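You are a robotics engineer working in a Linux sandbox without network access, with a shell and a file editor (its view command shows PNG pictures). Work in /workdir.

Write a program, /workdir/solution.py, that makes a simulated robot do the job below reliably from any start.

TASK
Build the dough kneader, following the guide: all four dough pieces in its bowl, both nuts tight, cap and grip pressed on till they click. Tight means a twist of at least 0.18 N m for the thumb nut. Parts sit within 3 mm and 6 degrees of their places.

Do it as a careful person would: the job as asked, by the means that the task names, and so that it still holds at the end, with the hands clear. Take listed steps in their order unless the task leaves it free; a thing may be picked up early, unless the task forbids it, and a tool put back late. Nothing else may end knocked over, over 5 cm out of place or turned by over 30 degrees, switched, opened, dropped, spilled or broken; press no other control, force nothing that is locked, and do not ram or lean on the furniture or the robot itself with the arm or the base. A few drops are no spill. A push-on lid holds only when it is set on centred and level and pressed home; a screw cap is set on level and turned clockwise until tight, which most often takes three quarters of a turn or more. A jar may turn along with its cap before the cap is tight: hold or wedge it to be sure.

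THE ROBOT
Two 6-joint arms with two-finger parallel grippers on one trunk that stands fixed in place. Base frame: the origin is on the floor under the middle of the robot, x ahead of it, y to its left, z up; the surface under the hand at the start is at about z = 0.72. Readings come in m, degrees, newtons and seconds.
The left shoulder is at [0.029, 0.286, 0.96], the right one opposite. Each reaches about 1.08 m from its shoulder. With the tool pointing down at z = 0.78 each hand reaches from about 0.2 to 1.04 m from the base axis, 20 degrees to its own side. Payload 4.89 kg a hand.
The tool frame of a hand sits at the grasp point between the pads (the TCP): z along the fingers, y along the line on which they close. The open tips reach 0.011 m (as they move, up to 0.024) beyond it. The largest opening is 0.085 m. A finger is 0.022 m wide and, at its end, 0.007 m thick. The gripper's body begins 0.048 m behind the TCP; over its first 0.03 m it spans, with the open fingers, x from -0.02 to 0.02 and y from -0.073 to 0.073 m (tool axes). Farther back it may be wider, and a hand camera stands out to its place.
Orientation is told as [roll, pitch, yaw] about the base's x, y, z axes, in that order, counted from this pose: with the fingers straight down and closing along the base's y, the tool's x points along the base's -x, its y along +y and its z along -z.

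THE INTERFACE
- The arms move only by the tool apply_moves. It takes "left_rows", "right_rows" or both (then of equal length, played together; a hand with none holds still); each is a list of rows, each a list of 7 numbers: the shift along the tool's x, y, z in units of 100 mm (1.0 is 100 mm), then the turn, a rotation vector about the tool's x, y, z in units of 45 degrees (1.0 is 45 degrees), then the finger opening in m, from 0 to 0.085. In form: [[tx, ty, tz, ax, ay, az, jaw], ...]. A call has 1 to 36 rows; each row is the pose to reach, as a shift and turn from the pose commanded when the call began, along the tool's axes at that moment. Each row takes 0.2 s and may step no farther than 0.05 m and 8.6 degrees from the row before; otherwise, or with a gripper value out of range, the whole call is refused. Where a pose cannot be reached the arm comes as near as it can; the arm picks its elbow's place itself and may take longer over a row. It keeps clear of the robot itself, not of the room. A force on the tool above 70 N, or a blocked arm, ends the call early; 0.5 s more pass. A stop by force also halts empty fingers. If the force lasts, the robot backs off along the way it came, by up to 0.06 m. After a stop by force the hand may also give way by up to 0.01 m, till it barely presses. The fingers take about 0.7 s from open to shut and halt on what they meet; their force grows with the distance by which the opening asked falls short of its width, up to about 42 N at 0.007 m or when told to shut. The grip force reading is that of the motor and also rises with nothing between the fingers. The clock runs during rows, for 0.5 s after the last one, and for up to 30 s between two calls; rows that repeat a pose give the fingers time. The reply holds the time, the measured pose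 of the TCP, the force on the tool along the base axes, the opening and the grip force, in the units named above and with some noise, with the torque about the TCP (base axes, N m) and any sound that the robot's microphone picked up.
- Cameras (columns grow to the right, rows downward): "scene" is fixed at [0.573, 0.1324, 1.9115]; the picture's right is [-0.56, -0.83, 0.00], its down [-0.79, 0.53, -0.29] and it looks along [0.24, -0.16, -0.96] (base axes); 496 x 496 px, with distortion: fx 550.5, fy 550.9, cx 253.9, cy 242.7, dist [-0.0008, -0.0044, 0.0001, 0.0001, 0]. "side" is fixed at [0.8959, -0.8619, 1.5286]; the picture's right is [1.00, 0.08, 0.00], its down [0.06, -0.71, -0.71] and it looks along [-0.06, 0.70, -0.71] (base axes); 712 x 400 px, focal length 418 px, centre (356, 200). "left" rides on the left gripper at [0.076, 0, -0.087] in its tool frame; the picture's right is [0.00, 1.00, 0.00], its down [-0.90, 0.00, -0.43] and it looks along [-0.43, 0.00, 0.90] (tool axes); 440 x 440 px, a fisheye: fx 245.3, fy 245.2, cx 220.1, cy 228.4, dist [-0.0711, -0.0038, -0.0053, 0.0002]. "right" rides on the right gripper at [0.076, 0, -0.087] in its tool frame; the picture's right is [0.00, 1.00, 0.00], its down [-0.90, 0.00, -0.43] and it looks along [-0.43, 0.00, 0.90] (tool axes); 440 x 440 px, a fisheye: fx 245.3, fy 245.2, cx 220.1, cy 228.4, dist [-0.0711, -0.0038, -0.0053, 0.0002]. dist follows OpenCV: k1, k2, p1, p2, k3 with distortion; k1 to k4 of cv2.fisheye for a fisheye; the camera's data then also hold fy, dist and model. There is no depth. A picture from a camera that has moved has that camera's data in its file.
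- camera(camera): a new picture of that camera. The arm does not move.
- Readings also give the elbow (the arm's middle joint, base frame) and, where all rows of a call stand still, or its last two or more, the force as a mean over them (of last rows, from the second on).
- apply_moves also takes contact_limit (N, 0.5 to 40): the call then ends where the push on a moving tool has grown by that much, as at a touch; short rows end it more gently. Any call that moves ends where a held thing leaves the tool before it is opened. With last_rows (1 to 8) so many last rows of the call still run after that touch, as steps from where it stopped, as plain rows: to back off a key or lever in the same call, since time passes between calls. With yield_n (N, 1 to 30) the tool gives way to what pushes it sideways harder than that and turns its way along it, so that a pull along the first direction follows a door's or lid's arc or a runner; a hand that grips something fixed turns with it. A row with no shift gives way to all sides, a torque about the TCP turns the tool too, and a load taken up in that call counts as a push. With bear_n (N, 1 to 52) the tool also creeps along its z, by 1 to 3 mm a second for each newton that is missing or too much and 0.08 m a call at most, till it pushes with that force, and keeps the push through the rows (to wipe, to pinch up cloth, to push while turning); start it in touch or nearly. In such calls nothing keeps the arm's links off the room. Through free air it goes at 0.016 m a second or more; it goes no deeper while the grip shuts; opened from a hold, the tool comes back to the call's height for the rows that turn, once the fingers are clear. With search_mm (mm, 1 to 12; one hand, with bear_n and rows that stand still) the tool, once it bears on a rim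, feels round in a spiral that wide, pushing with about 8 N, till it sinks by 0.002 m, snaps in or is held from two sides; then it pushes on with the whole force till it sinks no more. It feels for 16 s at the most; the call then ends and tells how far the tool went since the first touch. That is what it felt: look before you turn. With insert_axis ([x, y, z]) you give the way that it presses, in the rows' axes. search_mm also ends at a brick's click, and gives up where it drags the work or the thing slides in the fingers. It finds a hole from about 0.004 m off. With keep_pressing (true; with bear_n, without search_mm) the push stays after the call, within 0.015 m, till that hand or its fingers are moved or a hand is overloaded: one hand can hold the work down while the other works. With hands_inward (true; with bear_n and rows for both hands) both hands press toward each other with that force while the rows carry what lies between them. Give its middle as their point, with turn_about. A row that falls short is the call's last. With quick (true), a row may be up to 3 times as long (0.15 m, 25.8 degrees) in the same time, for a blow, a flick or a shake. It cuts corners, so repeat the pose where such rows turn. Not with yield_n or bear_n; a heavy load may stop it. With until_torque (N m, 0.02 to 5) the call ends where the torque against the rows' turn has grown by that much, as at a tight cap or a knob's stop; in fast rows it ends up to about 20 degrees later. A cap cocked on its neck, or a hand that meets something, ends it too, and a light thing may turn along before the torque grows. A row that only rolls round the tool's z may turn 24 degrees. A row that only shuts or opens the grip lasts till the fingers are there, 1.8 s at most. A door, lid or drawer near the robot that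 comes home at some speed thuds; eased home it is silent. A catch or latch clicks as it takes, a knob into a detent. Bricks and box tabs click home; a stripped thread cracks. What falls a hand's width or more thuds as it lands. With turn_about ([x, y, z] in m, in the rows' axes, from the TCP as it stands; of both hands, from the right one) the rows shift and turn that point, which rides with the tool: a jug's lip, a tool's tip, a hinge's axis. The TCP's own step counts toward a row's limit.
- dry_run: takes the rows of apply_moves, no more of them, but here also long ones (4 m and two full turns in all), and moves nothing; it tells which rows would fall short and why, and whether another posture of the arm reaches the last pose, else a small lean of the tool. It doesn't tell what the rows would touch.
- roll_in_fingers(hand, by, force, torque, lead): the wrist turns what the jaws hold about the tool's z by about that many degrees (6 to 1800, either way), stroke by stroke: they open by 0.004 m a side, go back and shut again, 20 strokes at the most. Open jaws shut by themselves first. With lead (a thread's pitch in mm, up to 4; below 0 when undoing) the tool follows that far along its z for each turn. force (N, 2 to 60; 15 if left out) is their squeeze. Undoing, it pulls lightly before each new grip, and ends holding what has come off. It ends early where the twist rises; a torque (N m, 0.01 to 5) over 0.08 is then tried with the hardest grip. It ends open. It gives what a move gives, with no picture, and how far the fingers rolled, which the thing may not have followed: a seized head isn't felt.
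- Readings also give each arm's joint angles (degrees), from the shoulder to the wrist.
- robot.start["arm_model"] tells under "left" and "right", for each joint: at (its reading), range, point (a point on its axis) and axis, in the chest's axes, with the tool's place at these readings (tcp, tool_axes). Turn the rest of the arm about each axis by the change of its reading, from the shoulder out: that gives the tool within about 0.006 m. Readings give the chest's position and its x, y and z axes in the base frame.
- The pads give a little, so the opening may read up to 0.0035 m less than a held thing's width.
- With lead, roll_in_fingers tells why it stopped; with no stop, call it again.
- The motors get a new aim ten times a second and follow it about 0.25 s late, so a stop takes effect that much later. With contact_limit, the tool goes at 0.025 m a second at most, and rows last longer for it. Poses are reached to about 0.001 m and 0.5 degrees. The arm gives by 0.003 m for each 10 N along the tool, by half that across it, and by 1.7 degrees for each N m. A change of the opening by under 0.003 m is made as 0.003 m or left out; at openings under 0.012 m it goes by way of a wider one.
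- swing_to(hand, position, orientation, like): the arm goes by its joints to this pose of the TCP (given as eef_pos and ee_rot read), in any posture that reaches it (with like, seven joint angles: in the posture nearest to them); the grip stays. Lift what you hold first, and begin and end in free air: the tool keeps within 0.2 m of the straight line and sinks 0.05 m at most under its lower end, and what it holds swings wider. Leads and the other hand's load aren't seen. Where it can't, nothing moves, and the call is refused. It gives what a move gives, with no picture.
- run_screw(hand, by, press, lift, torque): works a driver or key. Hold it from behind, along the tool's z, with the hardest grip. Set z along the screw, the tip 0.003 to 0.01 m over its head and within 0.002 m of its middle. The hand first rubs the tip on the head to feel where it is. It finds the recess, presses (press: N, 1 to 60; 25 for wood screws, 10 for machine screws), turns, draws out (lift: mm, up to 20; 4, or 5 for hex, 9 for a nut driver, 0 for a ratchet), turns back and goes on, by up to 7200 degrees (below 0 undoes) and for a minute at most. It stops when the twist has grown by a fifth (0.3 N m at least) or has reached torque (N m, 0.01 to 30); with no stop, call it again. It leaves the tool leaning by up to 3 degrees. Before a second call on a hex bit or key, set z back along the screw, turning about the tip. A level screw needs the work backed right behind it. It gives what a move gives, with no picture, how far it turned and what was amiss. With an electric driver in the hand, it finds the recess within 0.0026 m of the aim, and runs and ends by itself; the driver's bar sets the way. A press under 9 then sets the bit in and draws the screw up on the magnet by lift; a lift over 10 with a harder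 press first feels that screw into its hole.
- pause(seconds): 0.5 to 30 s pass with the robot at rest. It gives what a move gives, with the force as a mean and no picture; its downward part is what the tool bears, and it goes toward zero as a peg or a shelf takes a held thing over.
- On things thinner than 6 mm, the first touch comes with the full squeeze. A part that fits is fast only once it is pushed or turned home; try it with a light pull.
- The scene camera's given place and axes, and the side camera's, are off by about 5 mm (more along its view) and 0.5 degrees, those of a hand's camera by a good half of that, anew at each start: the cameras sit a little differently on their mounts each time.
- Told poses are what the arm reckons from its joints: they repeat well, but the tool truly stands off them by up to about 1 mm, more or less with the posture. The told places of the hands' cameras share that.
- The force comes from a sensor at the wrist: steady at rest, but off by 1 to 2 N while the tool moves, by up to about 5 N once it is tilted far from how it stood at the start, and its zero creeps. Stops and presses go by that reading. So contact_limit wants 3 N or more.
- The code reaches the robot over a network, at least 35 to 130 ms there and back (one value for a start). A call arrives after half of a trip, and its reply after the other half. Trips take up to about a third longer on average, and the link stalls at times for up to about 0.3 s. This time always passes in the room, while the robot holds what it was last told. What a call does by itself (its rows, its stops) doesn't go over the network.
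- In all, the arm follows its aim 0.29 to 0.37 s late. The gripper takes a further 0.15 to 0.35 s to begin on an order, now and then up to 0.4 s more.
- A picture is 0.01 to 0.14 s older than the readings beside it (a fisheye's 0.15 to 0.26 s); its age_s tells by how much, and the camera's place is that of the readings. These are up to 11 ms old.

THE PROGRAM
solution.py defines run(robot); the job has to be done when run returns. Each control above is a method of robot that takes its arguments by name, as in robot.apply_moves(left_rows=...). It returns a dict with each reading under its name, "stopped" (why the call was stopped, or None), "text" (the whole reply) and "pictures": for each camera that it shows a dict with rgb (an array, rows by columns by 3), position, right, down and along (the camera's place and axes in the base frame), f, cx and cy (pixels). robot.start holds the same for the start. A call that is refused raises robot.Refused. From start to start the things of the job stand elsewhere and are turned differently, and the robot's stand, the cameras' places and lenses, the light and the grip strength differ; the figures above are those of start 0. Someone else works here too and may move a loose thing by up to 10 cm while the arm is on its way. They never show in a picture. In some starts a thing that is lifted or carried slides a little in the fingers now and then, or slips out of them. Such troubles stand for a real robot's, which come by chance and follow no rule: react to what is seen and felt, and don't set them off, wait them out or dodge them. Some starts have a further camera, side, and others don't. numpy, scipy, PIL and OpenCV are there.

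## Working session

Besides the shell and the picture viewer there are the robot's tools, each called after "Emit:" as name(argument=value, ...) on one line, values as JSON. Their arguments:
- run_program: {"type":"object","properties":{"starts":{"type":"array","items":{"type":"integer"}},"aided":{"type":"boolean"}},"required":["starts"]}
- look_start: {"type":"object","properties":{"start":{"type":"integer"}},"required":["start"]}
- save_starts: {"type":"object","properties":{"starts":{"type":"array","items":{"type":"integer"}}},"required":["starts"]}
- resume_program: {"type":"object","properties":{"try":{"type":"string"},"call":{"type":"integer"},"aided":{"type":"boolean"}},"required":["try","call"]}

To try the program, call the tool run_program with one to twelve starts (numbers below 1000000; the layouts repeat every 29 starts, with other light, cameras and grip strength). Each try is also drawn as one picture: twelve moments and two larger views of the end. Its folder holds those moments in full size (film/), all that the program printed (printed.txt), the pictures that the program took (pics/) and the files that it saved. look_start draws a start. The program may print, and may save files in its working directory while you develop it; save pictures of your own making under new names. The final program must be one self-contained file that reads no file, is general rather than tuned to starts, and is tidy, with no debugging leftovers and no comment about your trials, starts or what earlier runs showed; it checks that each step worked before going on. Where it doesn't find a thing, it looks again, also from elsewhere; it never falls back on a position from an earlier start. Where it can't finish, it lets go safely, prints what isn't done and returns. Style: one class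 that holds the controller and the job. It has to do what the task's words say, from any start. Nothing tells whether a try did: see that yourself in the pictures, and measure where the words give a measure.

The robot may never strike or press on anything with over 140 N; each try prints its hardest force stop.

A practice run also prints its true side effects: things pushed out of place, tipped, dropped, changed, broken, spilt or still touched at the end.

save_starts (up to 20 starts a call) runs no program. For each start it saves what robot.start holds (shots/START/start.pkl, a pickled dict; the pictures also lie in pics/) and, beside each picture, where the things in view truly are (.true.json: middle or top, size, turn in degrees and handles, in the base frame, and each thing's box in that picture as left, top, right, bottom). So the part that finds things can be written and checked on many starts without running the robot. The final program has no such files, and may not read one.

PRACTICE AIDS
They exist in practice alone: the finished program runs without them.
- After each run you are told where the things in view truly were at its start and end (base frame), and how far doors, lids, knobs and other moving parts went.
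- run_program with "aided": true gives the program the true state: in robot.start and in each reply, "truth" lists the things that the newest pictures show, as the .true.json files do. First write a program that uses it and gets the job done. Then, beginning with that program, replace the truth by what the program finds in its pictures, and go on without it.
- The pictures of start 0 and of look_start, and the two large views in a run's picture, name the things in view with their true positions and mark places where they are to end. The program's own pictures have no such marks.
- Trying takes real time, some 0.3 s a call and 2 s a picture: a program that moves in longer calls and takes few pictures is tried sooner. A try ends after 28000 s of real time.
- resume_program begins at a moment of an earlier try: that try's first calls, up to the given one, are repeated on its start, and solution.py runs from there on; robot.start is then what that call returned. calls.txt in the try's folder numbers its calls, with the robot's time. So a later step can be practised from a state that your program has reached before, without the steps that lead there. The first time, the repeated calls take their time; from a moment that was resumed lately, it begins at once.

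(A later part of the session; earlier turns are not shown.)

```bash
cd /workdir && cat src/d_plan.py
```

```text
# ---------------------------------------------------------------- grasps and paths

def pinch(width, low, high, step=15, line=np.eye(4)):
    """Where a part is pinched, in mm: the width between the pads, and the stretch of a line that they may touch.

    That line is the z of the frame `line`. The part offers the pinch again every `step` degrees round its own z.
    """
    return SimpleNamespace(width=width * MM, low=low * MM, high=high * MM, step=step, line=line)


def end_pinch(length, radius):
    return pinch(length, -radius, radius, 360, shift(0, 0, length / 2 * MM) @ turn(X, 90))


# A part is fitted by its first pinch. The others serve to turn it over or to draw it out of a corner.
PINCHES = {
    "bowl": [pinch(4, 54, 83, line=shift(0, 60.2 * MM, 0) @ turn(X, -16))],
    "paddle": [pinch(14, 85, 113)],
    "dough": [pinch(38, 6, 28)],
    "bar": [pinch(40, 0, 12, 180)],
    "nut": [pinch(27.5, 5, 18), end_pinch(18, 8)],
    "bush": [pinch(33.5, 11, 21), pinch(21, 0, 11), end_pinch(21, 10)],
    "crank": [pinch(26, 0, 14, 180),
              *(pinch(6.8, 16, 35, 360, shift(CRANK_PIN_X * MM, 0, 0) @ turn(Z, yaw)) for yaw in range(0, 360, 45))],
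    "cap": [pinch(21.6, 0, 11.7)],
    "grip": [pinch(26, 24, 40), end_pinch(43, 7)],
}
PAD_HALF_WIDTH, FINGER_PLAY, LEAST_GAP = 11 * MM, 12 * MM, 0.8 * MM
MOST_TILT = 50
ARM_GAP = 0.03
FINGER_EDGE = np.array([PAD_HALF_WIDTH, 0, fingertip(0)])
RUNG = 0.02
YAWS = range(0, 360, 15)


@functools.cache
def grasps(kind):
    """All ways to pinch a part: tool poses in its frame, widths, slants against its axis, and how poorly they hold."""
    found = []
    for rank, zone in enumerate(PINCHES[kind]):
        tip, gripper = fingertip(zone.width), hand_points(zone.width + 4 * MM, zone.width + FINGER_PLAY)
        gripper = np.concatenate([gripper + 1.5 * MM * (Z + side * X) for side in (-1, 1)])
        touched = np.arange(zone.low, zone.high, MM)[:, None] * Z
        heights = [zone.low - 6 * MM, zone.low - 3 * MM, *np.linspace(zone.low, zone.high, 5), zone.high + 3 * MM, zone.high + 6 * MM]
        for slant, height, depth in itertools.product(np.arange(-180, 180, 7.5), heights, (3, 6, 10, 14)):
            pose = shift(0, 0, height) @ turn(Y, slant) @ TOOL_DOWN @ shift(0, 0, depth * MM - tip)
            x, _, z = carry(inverse(pose), touched).T
            covered = np.clip(np.minimum(tip - z, PAD_HALF_WIDTH - abs(x)) / (3 * MM), 0, 1).sum()
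            if covered > 3 and not inside(SHAPES[kind].solids, carry(zone.line @ pose, gripper)).any():
                cost = 12 / covered + 0.01 * depth + 3 * (rank > 0)
                found += [(turn(Z, yaw) @ zone.line @ pose, zone.width, 180 if rank else abs(slant), cost)
                          for yaw in range(0, 360, zone.step)]
    return tuple(np.array(column) for column in zip(*found))


@functools.cache
def working_room(width):
    """Points of the room that the gripper takes as it comes up to a part, pinches it and draws back."""
    points = hand_points(width, width + FINGER_PLAY)
    return np.concatenate([points, points[::2] - 0.015 * Z, points[1::2] - 0.03 * Z])


def standoff(kind, grasp, width):
    """How far the tool draws back from a grasp till its fingers are clear of the part."""
    x, y, z = carry(inverse(grasp), SHAPES[kind].cloud).T
    between = (abs(x) < 0.02) & (abs(y) < width / 2 + 0.02)
    return fingertip(width) - z[between].min() + 0.008


def tip_height(tools, width):
    """The height of the fingertips' lowest corner, for each tool pose."""
    x, y, z, height = np.moveaxis(tools[..., 2, :], -1, 0)
    return height + z * fingertip(width) - abs(x) * PAD_HALF_WIDTH - abs(y) * ((width + FINGER_PLAY) / 2 + 8 * MM)


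def awkwardness(hand, tools, rise=0.04, most_tilt=MOST_TILT):
    """A cost for each tool pose. It is infinite unless the arm can also draw back and rise from there."""
    tilt = angle_between(tools[..., :3, 2], -Z)
    cost, upright = np.full(tilt.shape, np.inf), tilt < most_tilt
    joints = arm_joints(hand, np.stack([tools[upright], tools[upright] @ shift(0, 0, -0.04), shift(0, 0, rise) @ tools[upright]]))
    stretch = np.maximum(25 - joints[..., 2].min(0), 0) / 12
    cost[upright] = np.where(
        within_limits(joints).all(0), (tilt[upright] / 25) ** 2 + (joints[0, :, 5] / 170) ** 2 + stretch, np.inf)
    return cost


def stud_within_reach(hand, post, margin):
    """Whether an upright tool can work over the post that has its foot here, and farther out by the margin."""
    tool = frame(post + 0.18 * Z + margin * unit(flat(post - arm_side(hand)[1]))) @ TOOL_DOWN
    return bool(arm_joints(hand, tool)[2] > JOINT_LIMITS[0, 2])


def lift_needed(hand, tool, points, relief):
    return max(0, LEAST_GAP - arm_clearance(hand, arm_joints(hand, tool), points, relief, relief.near))


def choose_transfer(hand, part, relief, goals, goal_costs=0, most_slant=180, most_gap=0, rise=0.04, suits=None):
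    """The best grasp of the part and the pose to let it go in, or None. That pose may hang a gap over its goal.

    `suits`, if given, tells by its index whether a goal may be taken.
    """
    poses, widths, slants, costs = grasps(part.kind)
    picks = part.pose @ poses
    costs = costs + awkwardness(hand, picks)
    for earlier in part.tried:
        change = inverse(earlier) @ picks
        costs += 3 * ((np.linalg.norm(change[:, :3, 3], axis=1) < 0.02) & (abs(change[:, 1, 1]) > 0.94) & (change[:, 2, 2] > 0.97))
    usable = np.isfinite(costs) & (slants <= most_slant) & (tip_height(picks, widths) > lowest(part) + LEAST_GAP)
    poses, widths, picks, places = poses[usable], widths[usable], picks[usable], goals @ poses[usable, None]
    floors = np.array([lowest(make_thing(part.kind, goal)) for goal in goals])
    gaps = np.maximum(floors + LEAST_GAP - tip_height(places, widths[:, None]), 0)
    totals = costs[usable, None] + goal_costs + awkwardness(hand, places, rise)
    totals += np.where(gaps > most_gap, np.inf, gaps / (2 * MM))
    lifts = {}

    def lift(tool, width):
        key = np.rint(tool * 1e4).astype(int).tobytes(), width
        if key not in lifts:
            lifts[key] = lift_needed(hand, tool, working_room(width), relief) if len(lifts) < 6000 else np.inf
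        return lifts[key]

    order = np.argsort(totals, None)[:np.isfinite(totals).sum()]
    for g, p in zip(*np.unravel_index(order, totals.shape)):
        if lift(picks[g], widths[g]) == 0 and lift(places[g, p], widths[g]) <= most_gap and (not suits or suits(p)):
            goal = shift(0, 0, lift(places[g, p], widths[g])) @ goals[p]
            return SimpleNamespace(grasp=poses[g], width=widths[g], goal=goal)
    return None


def free_spots(relief, part, giver, taker, count=3):
    """Level places with room round them, where one hand can put the part down for the other, or for itself."""
    def room_from(cells):
        return cv2.distanceTransform((~cells).astype(np.uint8), cv2.DIST_L2, 5) * CELL

    local = np.dstack([map_points(), FLOOR])
    points = carry(relief.board.pose, local)
    level = room_from(widened(FLOOR, CELL) != -widened(-FLOOR, CELL)) > part.shape.radius + 0.02
    room = room_from(relief.exact > FLOOR + MM) - part.shape.radius
    usable = level & (room > 0.02) & (local[..., 0] > -0.3) & (local[..., 0] < 0.15) & (abs(local[..., 1]) < 0.42)
    usable &= (reach_to(taker, points) < np.minimum(reach_to(OTHER[taker], points) - 0.03, 0.84)) & (reach_to(taker, points) > 0.5)
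    merit = np.minimum(room, 0.13) + 3 * FLOOR - 0.3 * np.maximum(reach_to(giver, points) - 0.72, 0)
    spots = []
    while usable.any() and len(spots) < count:
        spots.append(points[usable][merit[usable].argmax()])
        usable &= np.linalg.norm(points - spots[-1], axis=-1) > 0.08
    return spots


def lowered(part):
    """The part's pose as it is turned now, at rest on a floor at z = 0 with its middle over the origin."""
    return frame(-flat(centre(part)) - lowest(part) * Z) @ part.pose


def laid_out(spots, rest):
    return np.array([frame(spot) @ turn(Z, yaw) @ rest for spot in spots for yaw in YAWS])


def ladder(hand, joints):
    """The joints that bring the tool higher, rung by rung, and as much nearer to the shoulder as that takes."""
    tool, rungs = arm_pose(hand, joints)[0], [joints]
    inward = unit(flat(arm_side(hand)[1] - tool[:3, 3]))
    for height in np.arange(1, 15) * RUNG:
        higher = arm_joints(hand, np.array([frame(height * Z + nearer * inward) @ tool for nearer in np.arange(0, 0.2, 0.004)]))
        higher[:, 5] = np.clip(higher[:, 5] + 360 * np.rint((joints[5] - higher[:, 5]) / 360), *JOINT_LIMITS[:, 5])
        rungs += list(higher[within_limits(higher)][:1])
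    return rungs


def sweep(hand, start, goal):
    """Joint angles from the start to the goal, in steps that fit a row."""
    count = int(np.abs(goal - start).max() / 8) + 1
    while True:
        path = np.linspace(start, goal, count + 1)
        poses = [arm_pose(hand, joints)[0] for joints in path]
        steps = [inverse(a) @ b for a, b in zip(poses, poses[1:])]
        excess = max(max(np.linalg.norm(s[:3, 3]) / 0.045, np.linalg.norm(rotation_vector(s)) / 8) for s in steps)
        if excess <= 1:
            return list(path[1:])
        count = int(count * excess) + 1


def route(hand, start, end, points, relief):
    """Tool poses that lead up, across, and as far down over the end as keeps a wide berth; None if there are none."""
    def clearance(joints):
        return arm_clearance(hand, joints, points, relief, relief.far)

    sides = []
    for joints in (start, end):
        rungs = ladder(hand, joints)
        free = next((k for k, rung in enumerate(rungs) if clearance(rung) > -MM), len(rungs) - 1)
        sides.append((rungs, free, carry(arm_pose(hand, rungs[free])[0], points)[:, 2].min()))
    (ups, _, _), (downs, last, _) = sides
    for level in min(side[2] for side in sides) + np.arange(20) * RUNG:
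        up, over = (min(free + max(0, round((level - height) / RUNG)), len(rungs) - 1) for rungs, free, height in sides)
        if all(clearance(joints) > -2 * MM for joints in sweep(hand, ups[up], downs[over])):
            stops = ups[:up + 1] + [ups[up]] * (up > 0) + [downs[over]] * (over > last) + downs[last:over + 1][::-1]
            return [arm_pose(hand, joints)[0] for a, b in zip(stops, stops[1:]) for joints in sweep(hand, a, b)]
    return None


def viewpoints(hand, target, distance, points, relief, slants):
    """Free tool poses whose camera sees the target from this far, at these slants against the vertical."""
    found, aim = [], CAMERA_PITCH - 6
    sight = carry(turn(Y, -aim), Z)
    for azimuth, slant in itertools.product(range(-180, 180, 15), slants):
        tool = frame(target) @ turn(Z, azimuth) @ turn(Y, aim - slant) @ TOOL_DOWN @ frame(-distance * sight - CAMERA_PLACE)
        joints = arm_joints(hand, tool)
        if within_limits(joints) and arm_clearance(hand, joints, points, relief, relief.far) > 0:
            found.append(SimpleNamespace(azimuth=azimuth, sight=tool[:3, :3] @ sight, tool=tool, joints=joints))
    return found


def press_aslant(hand, spot, relief):
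    """Free tool poses whose shut fingertips bear with an edge on the spot, the handiest first."""
    tools = np.array([frame(spot) @ turn(Z, way) @ turn(Y, tilt) @ turn(Z, yaw) @ TOOL_DOWN @ frame(-edge)
                      for way in YAWS for tilt in (45, 55, 65, 75)
                      for yaw, edge in ((0, [-1, 0, 1] * FINGER_EDGE), (180, [1, 0, 1] * FINGER_EDGE))])
    costs = awkwardness(hand, tools, most_tilt=80)
    return [tools[k] for k in np.argsort(costs)[:np.isfinite(costs).sum()]
            if headroom(relief, relief.far, carry(tools[k], BODY_POINTS)) > 0
            and not lift_needed(hand, shift(0, 0, 6 * MM) @ tools[k], hand_points(0), relief)]


def reach_past(hand, start, tools, other_arm, relief):
    """A way for the shut fingers to come down to one of these poses, clear of the other arm; None if there is none."""
    points, tree = hand_points(0), cKDTree(other_arm)

    def clear(poses):
        hulls = (arm_hull(hand, joints, points) for joints in arm_joints(hand, np.array(poses)))
        return all(np.isinf(tree.query(hull, distance_upper_bound=ARM_GAP)[0]).all() for hull in hulls)

    for tool in tools:
        over = shift(0, 0, 0.012) @ tool
        before = over @ shift(0, 0, -0.07)
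        if within_limits(arm_joints(hand, before)) and clear([tool, over, before]):
            poses = route(hand, start, arm_joints(hand, before), points, relief)
            if poses and clear(poses):
                return SimpleNamespace(poses=poses, before=before, over=over, touch=tool)
    return None
```

```bash
cd /workdir && sed -n 1,420p src/e_ctl.py
```

```text
# ---------------------------------------------------------------- the controller and the job

WIDE_OPEN = 0.085
GUIDE_ORDER = ("bowl", "paddle", "dough", "bar", "nut", "bush", "crank", "cap", "grip")
SEARCH_ORDER = ("base", "bowl", "bar", "paddle", *["dough"] * 4, "crank", "nut", "nut", "bush", "cap", "grip")
WORK_AREA = (-0.36, -0.58), (0.27, 0.58)
NUT_TORQUE, THREAD_PITCH = 0.26, 1.25
NUT_OPENING = PINCHES["nut"][0].width + FINGER_PLAY
MOST_FALL = 5 * MM
MOST_SLIDE = 5 * MM
LYING = {"nut": 90, "bush": 90, "cap": 90, "grip": 86}


def seating(parent, height, entry, slack, slant):
    return SimpleNamespace(parent=parent, height=height * MM, entry=entry * MM, slack=slack * MM, slant=slant)


# The part that centres each part; in mm, its seat's height over the base's foot, from how much higher it is
# led in and how much higher it may rest before it is made fast; and how far off its axis the tool may point.
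SEATINGS = {
    "bowl": seating("base", 20, 8, 3, 30), "paddle": seating("bowl", 24, 16, 3, 30),
    "bar": seating("base", 114, 46, 3, 15), "nut": seating("base", 126, 12, 9.5, 0),
    "bush": seating("bar", 115, 45, 3, 15), "crank": seating("bush", 136.6, 24, 3, 15),
    "cap": seating("bush", 152.5, 8, 4, 15), "grip": seating("crank", 151, 21, 7, 15),
}
FASTENED = ("nut", "cap", "grip")
FIRM = ("bowl", "paddle", "bar", "bush", "crank")


class Setback(Exception):
    """A step went wrong in a way that calls for a new look and another try."""


class KneaderBuilder:
    def __init__(self, robot):
        self.robot = robot
        self.readings = dict(robot.start)
        self.opening = {hand: WIDE_OPEN for hand in HANDS}
        self.mounts = {hand: make_mount() for hand in HANDS}
        self.parked = set()
        self.active = HANDS[0]
        self.board = None
        self.ground = WARY_GROUND
        self.things = [make_thing(kind, np.eye(4), lost=True) for kind in SEARCH_ORDER]
        self.held = None
        self.in_hand = np.eye(4)
        self.pinch_width = 0.0
        self.clicked = False

    # ------------------------------------------------------------ readings and plain moves

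    def call(self, control, **arguments):
        try:
            reply = getattr(self.robot, control)(**arguments)
        except self.robot.Refused as refusal:
            raise Setback(f"{control} was refused: {refusal}") from refusal
        self.readings.update(reply)
        sounds = " ".join(line for line in reply["text"].splitlines() if line.startswith("heard"))
        self.clicked |= "snap" in sounds or "click" in sounds
        if "pop" in sounds:
            self.part("cap").fast = self.part("cap").done = False
        return reply

    def tool(self, hand):
        axes = Rotation.from_euler("xyz", self.readings[hand + "_ee_rot"], degrees=True).as_matrix()
        return frame(self.readings[hand + "_eef_pos"], axes) @ TOOL_DOWN

    def joints(self, hand):
        return np.delete(self.readings[hand + "_joint angles"], 2)

    def width(self, hand):
        return self.readings[hand + "_gripper_width"]

    def finger_force(self, hand):
        return self.readings[hand + "_finger_force"]

    def follow(self, hand, poses, **options):
        """Takes the tool through these poses. Returns why it was stopped, if it was."""
        for first in range(0, len(poses), 36):
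            steps = inverse(self.tool(hand)) @ np.array(poses[first:first + 36])
            rows = [[*(step[:3, 3] / 0.1), *(rotation_vector(step) / 45), self.opening[hand]] for step in steps]
            stopped = self.call("apply_moves", **{hand + "_rows": np.round(rows, 5).tolist()}, **options)["stopped"]
            if self.held and not self.holding(hand):
                self.held.pose, self.held.lost, self.held = self.tool(hand) @ self.in_hand, True, None
                raise Setback("the part slipped out of the fingers")
            if stopped:
                return stopped
        return None

    def line(self, hand, goal, step=0.02, **options):
        start = self.tool(hand)
        way, swing = goal[:3, 3] - start[:3, 3], rotation_vector(inverse(start) @ goal)
        count = int(max(np.linalg.norm(way) / step, np.linalg.norm(swing) / 5)) + 1
        poses = [frame(k / count * way) @ start @ turn(swing, k / count) for k in range(1, count + 1)]
        return self.follow(hand, poses + [goal], **options)

    def ease(self, hand, goal, step=5 * MM, limit=5):
        """A slow move that is to meet nothing."""
        if self.line(hand, goal, step, contact_limit=limit):
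            raise Setback("something is in the hand's way")

    def stand(self, hand, rows, **options):
        return self.follow(hand, [self.tool(hand)] * rows, **options)

    def set_fingers(self, hand, opening):
        self.opening[hand] = float(opening)
        self.stand(hand, 4)

    def holding(self, hand):
        if self.held.kind == "dough":
            return self.finger_force(hand) > 0.55
        return abs(self.width(hand) - self.pinch_width) < 3.2 * MM

    def picture(self, hand):
        picture = self.call("camera", camera=hand)["pictures"][hand]
        return make_view(picture, self.tool(hand), self.width(hand), self.mounts[hand])

    # ------------------------------------------------------------ travel

    def parts(self, kind):
        return [thing for thing in self.things if thing.kind == kind]

    def part(self, kind):
        return self.parts(kind)[0]

    def others(self, *left_out):
        """The things whose places are known."""
        left_out = (self.held, *left_out, *(self.assembly() if self.part("base").lost else ()))
        return [thing for thing in self.things if not thing.lost and not any(thing is other for other in left_out)]

    def assembly(self):
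        """The parts that have been put on the base."""
        return [thing for thing in self.things if thing.placed]

    def relief(self, *left_out):
        """What stands about. As long as a tall part's place is not known, it may stand anywhere."""
        found = {thing.kind for thing in self.things if not thing.lost}
        ground = self.ground if {"base", "bowl", "paddle"} <= found else np.maximum(self.ground, 0.15)
        return make_relief(self.board, ground, self.others(*left_out))

    def bulk(self, hand):
        """Points of the gripper and of what it holds, in the tool's frame."""
        if self.held:
            return np.concatenate([hand_points(self.width(hand)), carry(self.in_hand, self.held.shape.cloud[::3])])
        return hand_points(self.width(hand), self.opening[hand])

    def cross(self, hand, goal):
        poses = route(hand, self.joints(hand), arm_joints(hand, goal), self.bulk(hand), self.relief())
        if poses is None:
            raise Setback("there is no free way for the arm")
        self.go_along(hand, poses)

    def go_along(self, hand, poses):
        for first in range(0, len(poses), 20):
            stopped = self.follow(hand, poses[first:first + 20] + poses[-1:] * 2 * (first + 20 >= len(poses)))
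            if stopped:
                raise Setback(stopped)

    def park(self, hand):
        if hand not in self.parked:
            self.opening[hand] = WIDE_OPEN
            self.cross(hand, shift(0.45, -0.52 * arm_side(hand)[0], 1.05) @ TOOL_DOWN)
            self.parked.add(hand)

    def travel(self, hand, goal):
        """Takes the tool over whatever stands in the way to the goal, or to the nearest free air above it."""
        self.park(OTHER[hand])
        self.parked.discard(hand)
        self.active = hand
        self.cross(hand, goal)

    # ------------------------------------------------------------ looking

    def close_views(self, hand, thing, count=3, slants=(15, 30, 45)):
        """Pictures of a thing from near by, and from as different sides as the arm can reach."""
        self.opening[hand] = WIDE_OPEN
        target, relief, rest = centre(thing), self.relief(), self.relief(thing)
        choices = []
        for farther in (0, 0.04, 0.08, 0.14):
            distance = 0.15 + 1.1 * thing.shape.radius + farther
            for choice in viewpoints(hand, target, distance, self.bulk(hand), relief, slants):
                ray = target - np.arange(thing.shape.radius, distance, 0.004)[:, None] * choice.sight
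                choice.flaw = 200 * farther + 100 * (headroom(rest, rest.near, ray) < 0)
                choice.flaw += 0.04 * np.abs(choice.joints - self.joints(hand)).max()
                choices.append(choice)
            if sum(choice.flaw < 100 for choice in choices) > 40:
                break
        if not choices:
            raise Setback("there is no place to look from")
        chosen = [min(choices, key=lambda choice: choice.flaw + abs(angle_between(choice.sight, -Z) - 40) / 3)]
        while len(chosen) < count:
            chosen.append(max(choices, key=lambda choice: min(
                55, *(angle_between(choice.sight, other.sight) for other in chosen)) - choice.flaw))
        chosen.sort(key=lambda choice: choice.joints[5])
        if abs(chosen[-1].joints[5] - self.joints(hand)[5]) < abs(chosen[0].joints[5] - self.joints(hand)[5]):
            chosen.reverse()
        views = []
        for choice in chosen:
            self.travel(hand, choice.tool)
            views.append(self.picture(hand))
        return views

    def high_views(self, stops):
        """Pictures from above of places on the board's map, given as (x, y, the side to look from)."""
        views, relief = [], self.relief()
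        for hand in (OTHER[self.active], self.active):
            for x, y, side in stops:
                target, azimuth = carry(self.board.pose, np.array([x, y, 0])), heading(self.board.pose[:3, 0]) + side
                if nearer_hand(target) == hand:
                    self.opening[hand] = WIDE_OPEN
                    choices = viewpoints(hand, target, 0.31, self.bulk(hand), relief, (15, 25, 35, 45))
                    if choices:
                        best = max(choices, key=lambda c: np.cos(np.radians(c.azimuth - azimuth)) - 1.5 * c.sight[2])
                        self.travel(hand, best.tool)
                        views.append(self.picture(hand))
        return views

    def survey(self, twist=0):
        """Pictures of the whole work area, each place from two sides."""
        stops = []
        for column, y in enumerate(np.linspace(0.42, -0.42, 5)):
            way = 1 if column % 2 else -1
            stops += [(x, y, side * way + twist) for x, side in ((0.08, 45), (0.08, -45), (-0.18, -90), (-0.18, 120))[::way]]
        return self.high_views(stops)

    def find_parts(self):
        """Finds the board, calibrates the hands' cameras on it, and finds the parts."""
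        self.board = find_board([
            make_view(picture, self.tool(name), self.width(name)) if name in HANDS else make_view(picture)
            for name, picture in self.readings["pictures"].items()])
        views, level = self.survey(), np.eye(6)[:, [0, 1, 5]]
        fit(self.board, views, (12, 8, 5), freedom=level)
        for mount in self.mounts.values():
            own = [view for view in views if view.mount is mount]
            if own:
                calibrate(make_thing("board", self.board.pose), own, (8, 5, 3, 2, 1.5, 1))
        fit(self.board, views, (3, 2, 1), freedom=level)
        self.take_stock(views)
        return True

    def take_stock(self, views):
        """Searches the pictures for all parts that lie loose."""
        mosaic = make_mosaic(self.board, views, *WORK_AREA)
        for thing in self.things:
            thing.lost |= not (thing.placed or thing.done)
        for kind in dict.fromkeys(SEARCH_ORDER):
            missing = [thing for thing in self.parts(kind) if thing.lost]
            finds = search(mosaic, kind, self.others(), len(missing) + 3) if missing else []
            for thing, find in zip(missing, finds):
                self.note_pose(thing, find.pose)
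                thing.match, thing.lost = find.match, find.match < 0.25

    def note_pose(self, thing, pose):
        """The base takes its parts along. It looks the same when turned half round."""
        if thing.kind == "base":
            pose = pose @ turn(Z, 180 * (pose[:3, 0] @ thing.pose[:3, 0] < 0))
            for part in self.assembly():
                part.pose = pose @ inverse(thing.pose) @ part.pose
        thing.pose = pose

    def follow_assembly(self, hand, views, doubtful=None):
        """Measures the base and its parts anew, as this hand sees them: first as one body, then one by one."""
        base = self.part("base")
        firm = [thing for thing in self.assembly() if thing.kind in FIRM and thing is not doubtful]
        seen = fit(double(base), views, (5, 3, 2), self.others(base, *firm), give=(0.003, 0.005), riders=map(double, firm))
        if seen.match < LEAST_MATCH:
            base.lost = True
            raise Setback("the base is not where it was")
        self.note_pose(base, seen.pose)
        base.hand = hand
        for thing in (base, *firm):
            give = (0.001, 0.003 if thing is base else 0.03)
            seen = fit(double(thing), views, (2, 1.5, 1), self.others(thing), give=give)
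            if seen.match > LEAST_MATCH:
                thing.pose = seen.pose

    def inspect(self, hand, thing):
        """Measures a thing from near by. Tells whether it is there."""
        if thing.placed and thing.kind == "dough":
            return self.count_dough(hand, thing)
        views = self.close_views(hand, thing)
        if thing.placed:
            self.follow_assembly(hand, views, thing)
        guesses, others = [thing.pose], self.others(thing)
        if thing.shape.radius < 0.03 and not thing.placed:
            guesses += [frame(centre(thing) - carry(rest, thing.shape.centre)) @ rest for rest in rest_poses(thing.kind)]
        seen = best_fit([make_thing(thing.kind, pose) for pose in guesses], views, others)
        twins = [other for other in others if other.kind == thing.kind]
        if seen.match < thing.least_match or any(np.linalg.norm(centre(seen) - centre(twin)) < 0.012 for twin in twins):
            return False
        if seen.match > 0.45 and thing.kind != "dough" and not thing.placed:
            calibrate(seen, views, (1.5, 1), others)
        self.note_pose(thing, settled(seen, thing.placed))
        thing.match, thing.hand = seen.match, hand
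        return True

    def count_dough(self, hand, newest):
        """Looks into the bowl, and tells whether this piece is there besides those put in before."""
        bowl = self.part("bowl")
        views = self.close_views(hand, bowl, slants=(5, 15))
        self.follow_assembly(hand, views)
        pieces = [piece for piece in self.parts("dough") if piece.done] + [newest]
        for heights in ((0.004,), (0.004, 0.015, 0.027)):
            guesses = [make_thing("dough", bowl.pose @ turn(Z, yaw) @ shift(0.039, 0, height))
                       for yaw in range(0, 360, 20) for height in heights]
            finds = [fit(guess, views, (7, 4, 3), self.others(*pieces), np.eye(6)[:, :3]) for guess in guesses]
            finds = distinct(sorted((find for find in finds if find.match > LEAST_MATCH), key=lambda find: -find.score), 0.028)
            if len(finds) >= len(pieces):
                for piece, find in zip(pieces, finds):
                    piece.pose, piece.hand, piece.placed, piece.lost = find.pose, hand, True, False
                return True
        return False

    def locate(self, thing):
        """Measures a thing where it should be, else looks round that place and then everywhere, also for fainter outlines."""
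        hand = thing.hand if thing.placed and thing.hand and thing.kind not in FASTENED else nearer_hand(centre(thing))
        if not thing.lost and self.inspect(hand, thing):
            return
        thing.lost, thing.placed, thing.fast = True, False, False
        x, y = np.clip(carry(inverse(self.board.pose), centre(thing))[:2], (-0.25, -0.47), (0.12, 0.47))
        around = [(x + 0.05 * np.cos(np.radians(a)), y + 0.05 * np.sin(np.radians(a)), a) for a in (-135, -45, 45, 135)]
        for twist in (None, 25, -50):
            if twist is None:
                mosaic = make_mosaic(self.board, self.high_views(around), (x - 0.17, y - 0.17), (x + 0.17, y + 0.17))
            else:
                mosaic = make_mosaic(self.board, self.survey(twist), *WORK_AREA)
            for find in search(mosaic, thing.kind, self.others(), 6)[:3]:
                if find.rating > 0.7 * thing.least_match or thing.kind == "base":
                    self.note_pose(thing, find.pose)
                    thing.lost = False
                    if self.inspect(nearer_hand(centre(thing)), thing):
                        return
                    thing.lost = True
            if self.find_on_seat(thing):
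                return
            thing.least_match = max(thing.least_match - 0.05, 0.25)
        raise LookupError(f"the {thing.kind} is not to be found")

    def find_on_seat(self, thing):
        """Tells whether a part whose turn has come has dropped into its place."""
        base = self.part("base")
        if base.lost or thing is not self.next_part():
            return False
        hand = nearer_hand(centre(base))
        if thing.kind == "dough":
            return self.count_dough(hand, thing)
        for seat in self.seats(thing)[::len(YAWS)]:
            thing.pose, thing.lost, thing.placed = seat @ shift(0, 0, SEATINGS[thing.kind].slack / 2), False, True
            if self.inspect(hand, thing):
                return True
            thing.lost, thing.placed = True, False
        return False

    def glance(self, view, thing, riders=(), covers=()):
        """Makes sure by a single picture that the thing, with its riders, is still in its place.

        Such an alarm is not raised twice running, since the thing has then just been measured anew.
        """
        seen = fit(double(thing), [view], (4, 2), (*covers, *self.others(thing, *riders)), np.eye(6)[:, [0, 1, 5]],
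                   riders=map(double, riders))
        moved = seen.match < 0.78 * thing.least_match or np.linalg.norm(centre(seen) - centre(thing)) > 4.5 * MM
        thing.alarmed = moved and not thing.alarmed
        if thing.alarmed:
            thing.hand = None
            raise Setback(f"the {thing.kind} seems to have moved")

    def check_hold(self, hand, at_base=False):
        """Sees whether the part has slid or swung between the pads, and whether the base has stayed where it was."""
        views, tool = [self.picture(hand)], self.tool(hand)
        if self.held.kind != "dough":
            sliding = np.kron(np.eye(2), tool[:3, :3])[:, [0, 2, 4]]
            down = unit(tool[:3, [0, 2]] @ -tool[2, [0, 2]])
            guesses = [make_thing(self.held.kind, frame(slide * MM * down) @ tool @ self.in_hand) for slide in (0, 0, 3, 6, 10)]
            still = fit(guesses[0], views, (2, 1), freedom=sliding, give=(0.0002, 0.003))
            slid = max((fit(guess, views, (5, 3, 2, 1), freedom=sliding, give=(0.002, 0.1)) for guess in guesses[1:]),
                       key=lambda guess: guess.match)
            if slid.match > max(still.match + 0.06, LEAST_MATCH):
                self.in_hand = inverse(tool) @ slid.pose
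        if at_base:
            firm = [thing for thing in self.assembly() if thing.kind in FIRM]
            self.glance(views[0], self.part("base"), firm, [make_thing(self.held.kind, tool @ self.in_hand)])

    # ------------------------------------------------------------ where the parts belong

    def seats(self, part):
        """The poses in which the part sits in its place."""
        base, rule = self.part("base").pose, SEATINGS[part.kind]
        parent = inverse(base) @ self.part(rule.parent).pose
        spots, yaws = [parent[:3, 3]], YAWS
        if part.kind == "nut":
            taken = [carry(inverse(base), centre(nut))[0] for nut in self.others(part) if nut.kind == "nut" and nut.placed]
            spots = [x * MM * X for x in (-POST_X, POST_X) if not any(x * other > 0 for other in taken)]
        elif part.kind == "grip":
            spots = [carry(parent, np.array([CRANK_PIN_X, 0, 30]) * MM)]
        elif part.kind in ("paddle", "bar"):
            yaws = (0, 180)
        elif part.kind == "crank":
            blades = heading((inverse(base) @ self.part("paddle").pose)[:3, 0])
            yaws = (blades, blades + 180)
        return np.array([base @ shift(x, y, rule.height) @ turn(Z, yaw) for x, y, _ in spots for yaw in yaws])

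    def misfit(self, part, pose):
        """By how much a pose of the part lies beside its seat and above it, and leans or is turned against it."""
        errors = [inverse(seat) @ pose for seat in self.seats(part)]
        error = min(errors, key=lambda e: np.linalg.norm(e[:3, 3]) + 1e-4 * np.linalg.norm(rotation_vector(e)))
        turned = abs(heading(error[:3, 0])) if part.kind in ("paddle", "bar") else 0
        return np.hypot(*error[:2, 3]), error[2, 3], max(lean(error), turned)

    def in_place(self, part):
        """Whether the part is seen on its seat. One that was felt or heard to take is allowed more for the seeing."""
        if part.kind == "dough":
            x, y, z = carry(inverse(self.part("bowl").pose), centre(part))
            return part.placed and np.hypot(x, y) < 0.065 and 0 < z < 0.07
        beside, above, askew = np.array(self.misfit(part, part.pose)) / (2 if part.fast else 1)
        rule = SEATINGS[part.kind]
        return beside < 2.6 * MM and abs(above) < rule.slack and askew < (5 if part.kind in ("paddle", "bar") else 10)

    def plan_fitting(self, hand, part, relief):
```

```bash
cd /workdir && sed -n 421,830p src/e_ctl.py
```

```text
        """A grasp that brings the part straight to its place, or None."""
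        if part.kind == "dough":
            return self.plan_dough(hand, part, relief)
        seats, rule = self.seats(part), SEATINGS[part.kind]
        pins = (seats @ [CRANK_PIN_X * MM, 0, 0, 1])[:, :3]
        costs = -100 * reach_to(OTHER[nearer_hand(centre(self.part("base")))], pins) if part.kind == "crank" else 0
        return choose_transfer(hand, part, relief, seats, costs, rule.slant, rise=rule.entry + 0.012)

    def plan_dough(self, hand, dough, relief):
        """A grasp of the dough, and the lowest pose to let it go in over a free quarter of the bowl."""
        transfer = choose_transfer(hand, dough, relief, dough.pose[None], most_gap=np.inf)
        if not transfer:
            return None
        paddle = aligned(self.part("paddle").pose, Z)
        there = [centre(other) for other in self.others(dough) if other.kind == "dough" and other.placed]
        quarters = [paddle @ turn(Z, yaw) @ shift(0.04, 0, 0.017) for yaw in (45, 135, 225, 315)]
        quarters.sort(key=lambda quarter: -min([1] + [np.linalg.norm(quarter[:3, 3] - other) for other in there]))
        leans = [turn(Z, way) @ turn(Y, tilt) @ turn(Z, yaw) for tilt in (0, 10, 20, 30)
                 for way in ((-60, -30, 0, 30, 60) if tilt else (0,)) for yaw in YAWS]
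        pinched = frame(-carry(inverse(transfer.grasp), dough.shape.centre))
        tools = np.array([quarter @ swing @ TOOL_DOWN @ pinched for quarter in quarters[:4 - len(there)] for swing in leans])
        room = working_room(transfer.width)
        lifts = np.array([LEAST_GAP - headroom(relief, relief.near, carry(tool, room)) for tool in tools]).clip(0)
        tools[:, 2, 3] += lifts
        costs = awkwardness(hand, tools, 0.08) + np.where(lifts > 0.045, np.inf, lifts / (4 * MM))
        if np.isinf(costs.min()):
            return None
        transfer.goal = tools[costs.argmin()] @ inverse(transfer.grasp)
        return transfer

    def plan_staging(self, hand, part, relief):
        """A grasp that brings the part to a free spot near the hand that is to fit it, or None.

        It is stood upright if that can be, else laid so that it can be stood up next, else left as it lies.
        """
        taker = nearer_hand(centre(self.part("base")))
        spots = free_spots(relief, part, hand, taker)
        if not spots:
            return None
        costs = np.repeat(np.arange(len(spots)), len(YAWS))
        upright = laid_out(spots, resting(part.kind, 0, 0, 0))
        transfer = choose_transfer(hand, part, relief, upright, costs, most_gap=MOST_FALL)
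        if not transfer and part.kind in LYING:
            rest, spins = resting(part.kind, LYING[part.kind], 0, 0), (0, 45, 90, 135)
            lying = np.concatenate([laid_out(spots, rest @ turn(Z, spin)) for spin in spins])

            @functools.cache
            def can_stand_up(index):
                return choose_transfer(taker, make_thing(part.kind, lying[index]), relief, upright, most_gap=MOST_FALL)

            transfer = choose_transfer(hand, part, relief, lying, np.tile(costs, len(spins)), most_gap=MOST_FALL,
                                       suits=lambda index: can_stand_up(index % len(upright)))
        return transfer or choose_transfer(hand, part, relief, laid_out(spots, lowered(part)), costs, most_gap=MOST_FALL)

    # ------------------------------------------------------------ handling

    def approach(self, hand, thing, goal):
        """Goes to a pose close to a thing, with a last look to see that it still lies there."""
        self.travel(hand, goal)
        self.glance(self.picture(hand), thing)
        self.ease(hand, goal)

    def pick(self, hand, part, transfer):
        grasp, goal, self.pinch_width = transfer.grasp, part.pose @ transfer.grasp, transfer.width
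        self.opening[hand] = transfer.width + FINGER_PLAY
        before = goal @ shift(0, 0, -standoff(part.kind, grasp, transfer.width))
        part.tried.append(goal)
        self.approach(hand, part, before)
        self.ease(hand, goal @ shift(0, 0, -2 * MM), 4 * MM)
        self.line(hand, goal, MM, contact_limit=3)
        if part.kind == "dough":
            self.squeeze_softly(hand)
        else:
            self.set_fingers(hand, 0)
        self.in_hand = inverse(self.tool(hand)) @ part.pose
        self.in_hand[1, 3] = inverse(grasp)[1, 3]
        self.held, part.placed, part.fast = part, False, False
        if not self.holding(hand):
            self.held = None
            self.set_fingers(hand, transfer.width + FINGER_PLAY)
            self.line(hand, before, 0.01)
            raise Setback(f"the fingers missed the {part.kind}")
        self.ease(hand, shift(0, 0, 0.015) @ self.tool(hand), limit=20)

    def squeeze_softly(self, hand):
        """Closes the fingers just into the dough, each time in one go: in small steps they would overshoot."""
        wide = self.opening[hand]
        for opening in (35, 33.5, 32, 30):
            if self.opening[hand] != wide:
                self.set_fingers(hand, wide)
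            self.set_fingers(hand, opening * MM)
            self.stand(hand, 2)
            if self.finger_force(hand) > 1.4:
                break

    def tool_for(self, pose):
        return pose @ inverse(self.in_hand)

    def let_go(self, hand, placed):
        part, self.held = self.held, None
        part.pose, part.placed, part.hand = self.tool(hand) @ self.in_hand, placed, hand
        self.set_fingers(hand, self.pinch_width + FINGER_PLAY)
        back = min(standoff(part.kind, inverse(self.in_hand), self.pinch_width), 0.035)
        self.line(hand, self.tool(hand) @ shift(0, 0, -back), 0.007)

    def set_down(self, hand, goal, placed=False):
        self.travel(hand, self.tool_for(shift(0, 0, 0.02) @ goal))
        self.check_hold(hand, at_base=placed)
        self.ease(hand, self.tool_for(shift(0, 0, 0.02) @ goal))
        if not self.line(hand, self.tool_for(shift(0, 0, 4 * MM) @ goal), 3 * MM, contact_limit=4):
            self.line(hand, self.tool_for(goal), MM, contact_limit=3)
        self.let_go(hand, placed)

    def bear_down(self, hand, force, **options):
        axis = self.tool(hand)[:3, :3].T @ -self.part("base").pose[:3, 2]
        self.stand(hand, 12, bear_n=force, insert_axis=np.round(axis, 4).tolist(), **options)

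    def insert(self, hand, seat):
        """Lowers the held part onto its seat, and feels for the way in where it stops short."""
        part, rule = self.held, SEATINGS[self.held.kind]

        def over(height):
            return self.tool_for(seat @ shift(0, 0, height))

        def height():
            return (inverse(seat) @ self.tool(hand) @ self.in_hand)[2, 3]

        self.travel(hand, over(rule.entry + 0.015))
        self.check_hold(hand, at_base=True)
        self.ease(hand, over(rule.entry + 0.015))
        self.clicked = False
        if not self.line(hand, over(rule.entry + 0.004), 3 * MM, contact_limit=4):
            self.line(hand, over(-3 * MM), 1.5 * MM, contact_limit=4)
        if height() > rule.slack and part.kind != "nut":
            self.check_hold(hand)
        for allowance in (0, MOST_SLIDE, MOST_SLIDE):
            if height() > rule.slack + allowance:
                self.bear_down(hand, 8, search_mm=4)
        if height() > rule.slack + MOST_SLIDE:
            self.line(hand, over(rule.entry + 0.015), 4 * MM, contact_limit=15)
            raise Setback(f"the {part.kind} does not go onto its seat")
        if part.kind == "nut":
            self.held, part.placed, part.hand = None, True, hand
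            self.tighten(hand, part, seat)
            return
        if part.kind == "cap" and not self.clicked:
            self.bear_down(hand, 26)
        self.relieve(hand)
        self.let_go(hand, placed=True)
        part.fast = self.clicked

    def relieve(self, hand):
        """Takes the push off whatever the tool bears on."""
        push = self.readings[hand + "_ft_force"][2]
        if push > 4:
            self.line(hand, shift(0, 0, (push - 2) * 0.55 * MM) @ self.tool(hand), 2 * MM)

    def tighten(self, hand, nut, seat):
        """Turns the nut between the fingers till it takes the torque."""
        for _ in range(5):
            stopped = self.call("roll_in_fingers", hand=hand, by=720, lead=THREAD_PITCH, torque=NUT_TORQUE)["stopped"]
            nut.fast = "torque" in (stopped or "")
            nut.pose = self.tool(hand) @ self.in_hand
            if stopped or (inverse(seat) @ nut.pose)[2, 3] < -1.5 * MM:
                break
        self.set_fingers(hand, NUT_OPENING)
        self.line(hand, self.tool(hand) @ shift(0, 0, -0.025), 0.007)

    def poses_over(self, hand, part, height):
        """Upright tool poses whose fingertips are at this height on the part's axis, the handiest first."""
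        seat, opening = frame(part.pose[:3, 3], self.part("base").pose[:3, :3]), self.opening[hand]
        tools = np.array([seat @ turn(Z, yaw) @ shift(0, 0, height + fingertip(opening)) @ TOOL_DOWN for yaw in YAWS])
        relief, points = self.relief(part), hand_points(opening)
        lifts = np.array([lift_needed(hand, tool, points, relief) for tool in tools])
        costs = awkwardness(hand, tools, 0.02) + lifts / MM
        if np.isinf(costs.min()):
            raise Setback(f"the {part.kind} is out of reach")
        return tools[np.argsort(costs)[:np.isfinite(costs).sum()]]

    def come_down(self, hand, goal):
        self.travel(hand, goal @ shift(0, 0, -0.02))
        self.ease(hand, goal @ shift(0, 0, -0.02))
        self.ease(hand, goal, 3 * MM)

    def behind_crank(self):
        return unit(flat(-self.part("crank").pose[:3, 0]))

    def plan_steadying(self, hand, tools):
        """One of these poses for this hand, and a way for the other to hold the cap down meanwhile, if there is one."""
        helper, cap, relief = OTHER[hand], self.part("cap"), self.relief()
        self.park(helper)
        presses = press_aslant(helper, carry(cap.pose, top_of(cap) * Z) + 3 * MM * self.behind_crank(), relief)
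        for tool in tools:
            ends = arm_joints(hand, np.array([tool @ shift(0, 0, -0.02), tool @ shift(0, 0, 0.01)]))
            arm = np.concatenate([arm_hull(hand, joints, hand_points(0)) for joints in ends])
            way = reach_past(helper, self.joints(helper), presses, arm, relief)
            if way:
                return tool, way
        return tools[0], None

    @contextlib.contextmanager
    def steadying(self, hand, way):
        """Holds the cap down with this hand's shut fingers, since a push on the crank's end would pry it off.

        That push also leans the shaft over as far as its play allows, so it is drawn upright afterwards.
        """
        self.opening[hand] = 0.0
        self.parked.discard(hand)
        self.go_along(hand, way.poses)
        try:
            self.ease(hand, way.before)
            self.ease(hand, way.over)
            self.line(hand, shift(0, 0, -6 * MM) @ way.touch, 1.5 * MM, contact_limit=4)
            self.bear_down(hand, 45, keep_pressing=True)
            yield
            self.line(hand, frame(2 * MM * self.behind_crank()) @ self.tool(hand), 0.5 * MM)
        finally:
            self.relieve(hand)
            self.line(hand, way.over, 3 * MM)
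            self.line(hand, way.before, 0.01)
            self.go_along(hand, way.poses[::-1])
            self.parked.add(hand)

    def press_home(self, hand, part):
        """Presses on the part with the shut fingers till it clicks, or has borne more than such a fit ever takes."""
        self.opening[hand] = 0.0
        tools = self.poses_over(hand, part, top_of(part) + 3 * MM)
        goal, way = self.plan_steadying(hand, tools) if part.kind == "grip" else (tools[0], None)
        self.come_down(hand, goal)
        with self.steadying(OTHER[hand], way) if way else contextlib.nullcontext():
            self.clicked = False
            self.line(hand, goal @ shift(0, 0, 8 * MM), MM, contact_limit=4)
            for force in (16, 21, 26, 31, 37, 44, 52):
                if not self.clicked:
                    self.bear_down(hand, force)
            part.fast = self.clicked or self.readings[hand + "_ft_force"][2] > 46
            self.relieve(hand)
            self.line(hand, goal @ shift(0, 0, -0.015), 4 * MM)
            part.fast |= self.clicked

    def fasten(self, hand, part):
        """Makes a part fast that rests on its seat. A nut that has jammed on its way down is backed off first."""
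        if part.kind == "nut":
            self.opening[hand] = NUT_OPENING
            goal = self.poses_over(hand, part, 5 * MM)[0]
            self.come_down(hand, goal)
            self.in_hand = inverse(goal) @ part.pose
            if part.fast:
                self.call("roll_in_fingers", hand=hand, by=-720, lead=-THREAD_PITCH)
            self.tighten(hand, part, self.seats(part)[0])
        else:
            self.press_home(hand, part)

    def recover(self):
        """After a setback, puts what the hand still holds back where it was taken from."""
        if self.held:
            self.set_down(self.active, self.held.pose)

    # ------------------------------------------------------------ the steps of the guide

    def plan_pull(self, hand, base, near, far):
        """The shift of the base's far post that brings its stud into reach and sweeps aside the least."""
        pulls = []
        for way in (turn(Z, yaw)[:3, 0] for yaw in range(0, 360, 10)):
            for length in np.arange(0.01, 0.12, 0.005):
                if stud_within_reach(hand, far + length * way, 0.022):
                    swing = heading(far + length * way - near) - heading(far - near)
                    swept = [make_thing("base", frame(far + share * length * way) @ turn(Z, share * angle) @ frame(-far) @ base.pose)
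                             for share in (0.4, 0.8, 1.1) for angle in (0, (swing + 180) % 360 - 180)]
                    taken = widened(make_relief(self.board, FLOOR, swept).exact - FLOOR, 0.012) > 0
                    in_way = [thing for thing in self.others(base) if taken[footprint(self.board, thing)].any()]
                    cost = length + 2 * sum(thing.shape.radius for thing in in_way)
                    pulls.append(SimpleNamespace(post=far, way=length * way, swept=swept, in_way=in_way, cost=cost))
                    break
        if not pulls:
            raise Setback("the base is out of reach")
        return min(pulls, key=lambda pull: pull.cost)

    def pull_base(self, hand, base, pull):
        """Pinches a post near its foot, takes the weight off it and draws the base along by it."""
        opening = self.opening[hand] = 0.046
        room, relief, rest = working_room(opening - FINGER_PLAY), self.relief(), self.relief(base)
        tools = np.array([frame(pull.post + 0.05 * Z) @ turn(Z, way) @ turn(Y, 45) @ turn(Z, yaw) @ TOOL_DOWN @ shift(0, 0, -7 * MM)
                          for way in YAWS for yaw in (0, 180)])
        lifts = np.array([max(lift_needed(hand, tool, room, relief), lift_needed(hand, frame(pull.way) @ tool, room, rest))
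                          for tool in tools])
        costs = awkwardness(hand, tools) + np.where(lifts > 0.04, np.inf, lifts / (5 * MM))
        if np.isinf(costs.min()):
            raise Setback("there is no way to take hold of the base")
        tool = shift(0, 0, lifts[costs.argmin()]) @ tools[costs.argmin()]
        self.approach(hand, base, tool @ shift(0, 0, -0.05))
        self.ease(hand, tool, 4 * MM)
        self.set_fingers(hand, 0)
        if abs(self.width(hand) - 2 * POST_RADIUS * MM) < 3.2 * MM:
            self.line(hand, frame(3 * MM * Z) @ tool, MM, contact_limit=20)
            self.line(hand, frame(3 * MM * Z + pull.way) @ tool, 3 * MM, contact_limit=25)
            self.line(hand, shift(0, 0, tool[2, 3] - self.tool(hand)[2, 3]) @ self.tool(hand), MM)
        self.set_fingers(hand, opening)
        self.line(hand, self.tool(hand) @ shift(0, 0, -0.05), 0.007)
        base.pose, base.lost = frame(pull.way / 2) @ base.pose, True

    def set_up_base(self):
        """Works toward a base whose studs an upright hand can reach. Tells whether it can."""
        base = self.part("base")
        self.locate(base)
        hand = base.hand
        near, far = sorted(carry(base.pose, np.outer((-POST_X, POST_X), MM * X)), key=lambda post: reach_to(hand, post))
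        base.done = bool(self.assembly()) or stud_within_reach(hand, far, 0.012)
        if base.done:
            return True
        self.find_lost()
        pull = self.plan_pull(hand, base, near, far)
        for part in pull.in_way:
            self.locate(part)
            relief, crowded = self.relief(part), make_relief(self.board, self.ground, self.others(part) + pull.swept)
            goals = laid_out(free_spots(crowded, part, part.hand, hand), lowered(part))
            transfer = choose_transfer(part.hand, part, relief, goals, most_gap=MOST_FALL)
            if not transfer:
                raise Setback(f"the {part.kind} lies in the way of the base")
            self.pick(part.hand, part, transfer)
            self.set_down(part.hand, transfer.goal)
        self.pull_base(hand, base, pull)
        return False

    def find_lost(self):
        for thing in self.things:
            if thing.lost:
                self.locate(thing)

    def next_part(self):
        return next((part for kind in GUIDE_ORDER for part in self.parts(kind) if not part.done), None)

    def advance(self, part):
        """Looks at the part and brings it one step nearer to its place. Tells whether it is done."""
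        base, self.ground = self.part("base"), WARY_GROUND
        if (base.lost or not base.done) and not self.set_up_base():
            return False
        self.locate(part)
        hand = part.hand
        if self.in_place(part):
            part.placed = True
            part.done = part.kind not in FASTENED or part.fast
            if part.kind == "nut" and self.misfit(part, part.pose)[1] > 2.5 * MM:
                part.done = False
            if not part.done:
                self.fasten(hand, part)
                return False
            return True
        self.find_lost()
        for self.ground in (WARY_GROUND, BARE_GROUND):
            fitting = self.plan_fitting(hand, part, self.relief(part))
            if fitting and base.hand != hand:
                self.follow_assembly(hand, self.close_views(hand, base))
                fitting = self.plan_fitting(hand, part, self.relief(part))
            transfer = fitting or self.plan_staging(hand, part, self.relief(part))
            if transfer:
                break
        else:
            raise Setback(f"there is no way to take hold of the {part.kind}")
        self.pick(hand, part, transfer)
        if fitting and part.kind != "dough":
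            self.insert(hand, transfer.goal)
        else:
            self.set_down(hand, transfer.goal, placed=bool(fitting))
        return False

    def persist(self, step, *arguments):
        """Repeats a step till it tells that it is done. Where setbacks pile up, all loose parts are sought anew."""
        troubles, stale = ["it does not come to an end"], False
        for _ in range(14):
            try:
                self.recover()
                if stale and self.board:
                    stale = False
                    self.take_stock(self.survey())
                if step(*arguments):
                    return
            except Setback as setback:
                troubles.append(setback)
                stale = len(troubles) % 3 == 0
        raise Setback(troubles[-1])

    def withdraw(self):
        """Puts down what the hand still holds, and takes both hands clear."""
        with contextlib.suppress(Setback):
            self.recover()
        if self.held:
            hand, self.held = self.active, None
            self.line(hand, shift(0, 0, -0.3) @ self.tool(hand), 5 * MM, contact_limit=4)
            self.set_fingers(hand, self.pinch_width + FINGER_PLAY)
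        for hand in (self.active, OTHER[self.active]):
            with contextlib.suppress(Setback):
                self.park(hand)

    def run(self):
        try:
            self.persist(self.find_parts)
            self.persist(self.set_up_base)
            while part := self.next_part():
                self.persist(self.advance, part)
            print("The kneader is built.")
        except Exception as trouble:
            left = [part.kind for kind in ("base", *GUIDE_ORDER) for part in self.parts(kind) if not part.done]
            print(f"Not done: {', '.join(left)} ({trouble}).")
        finally:
            self.withdraw()


def run(robot):
    KneaderBuilder(robot).run()
```

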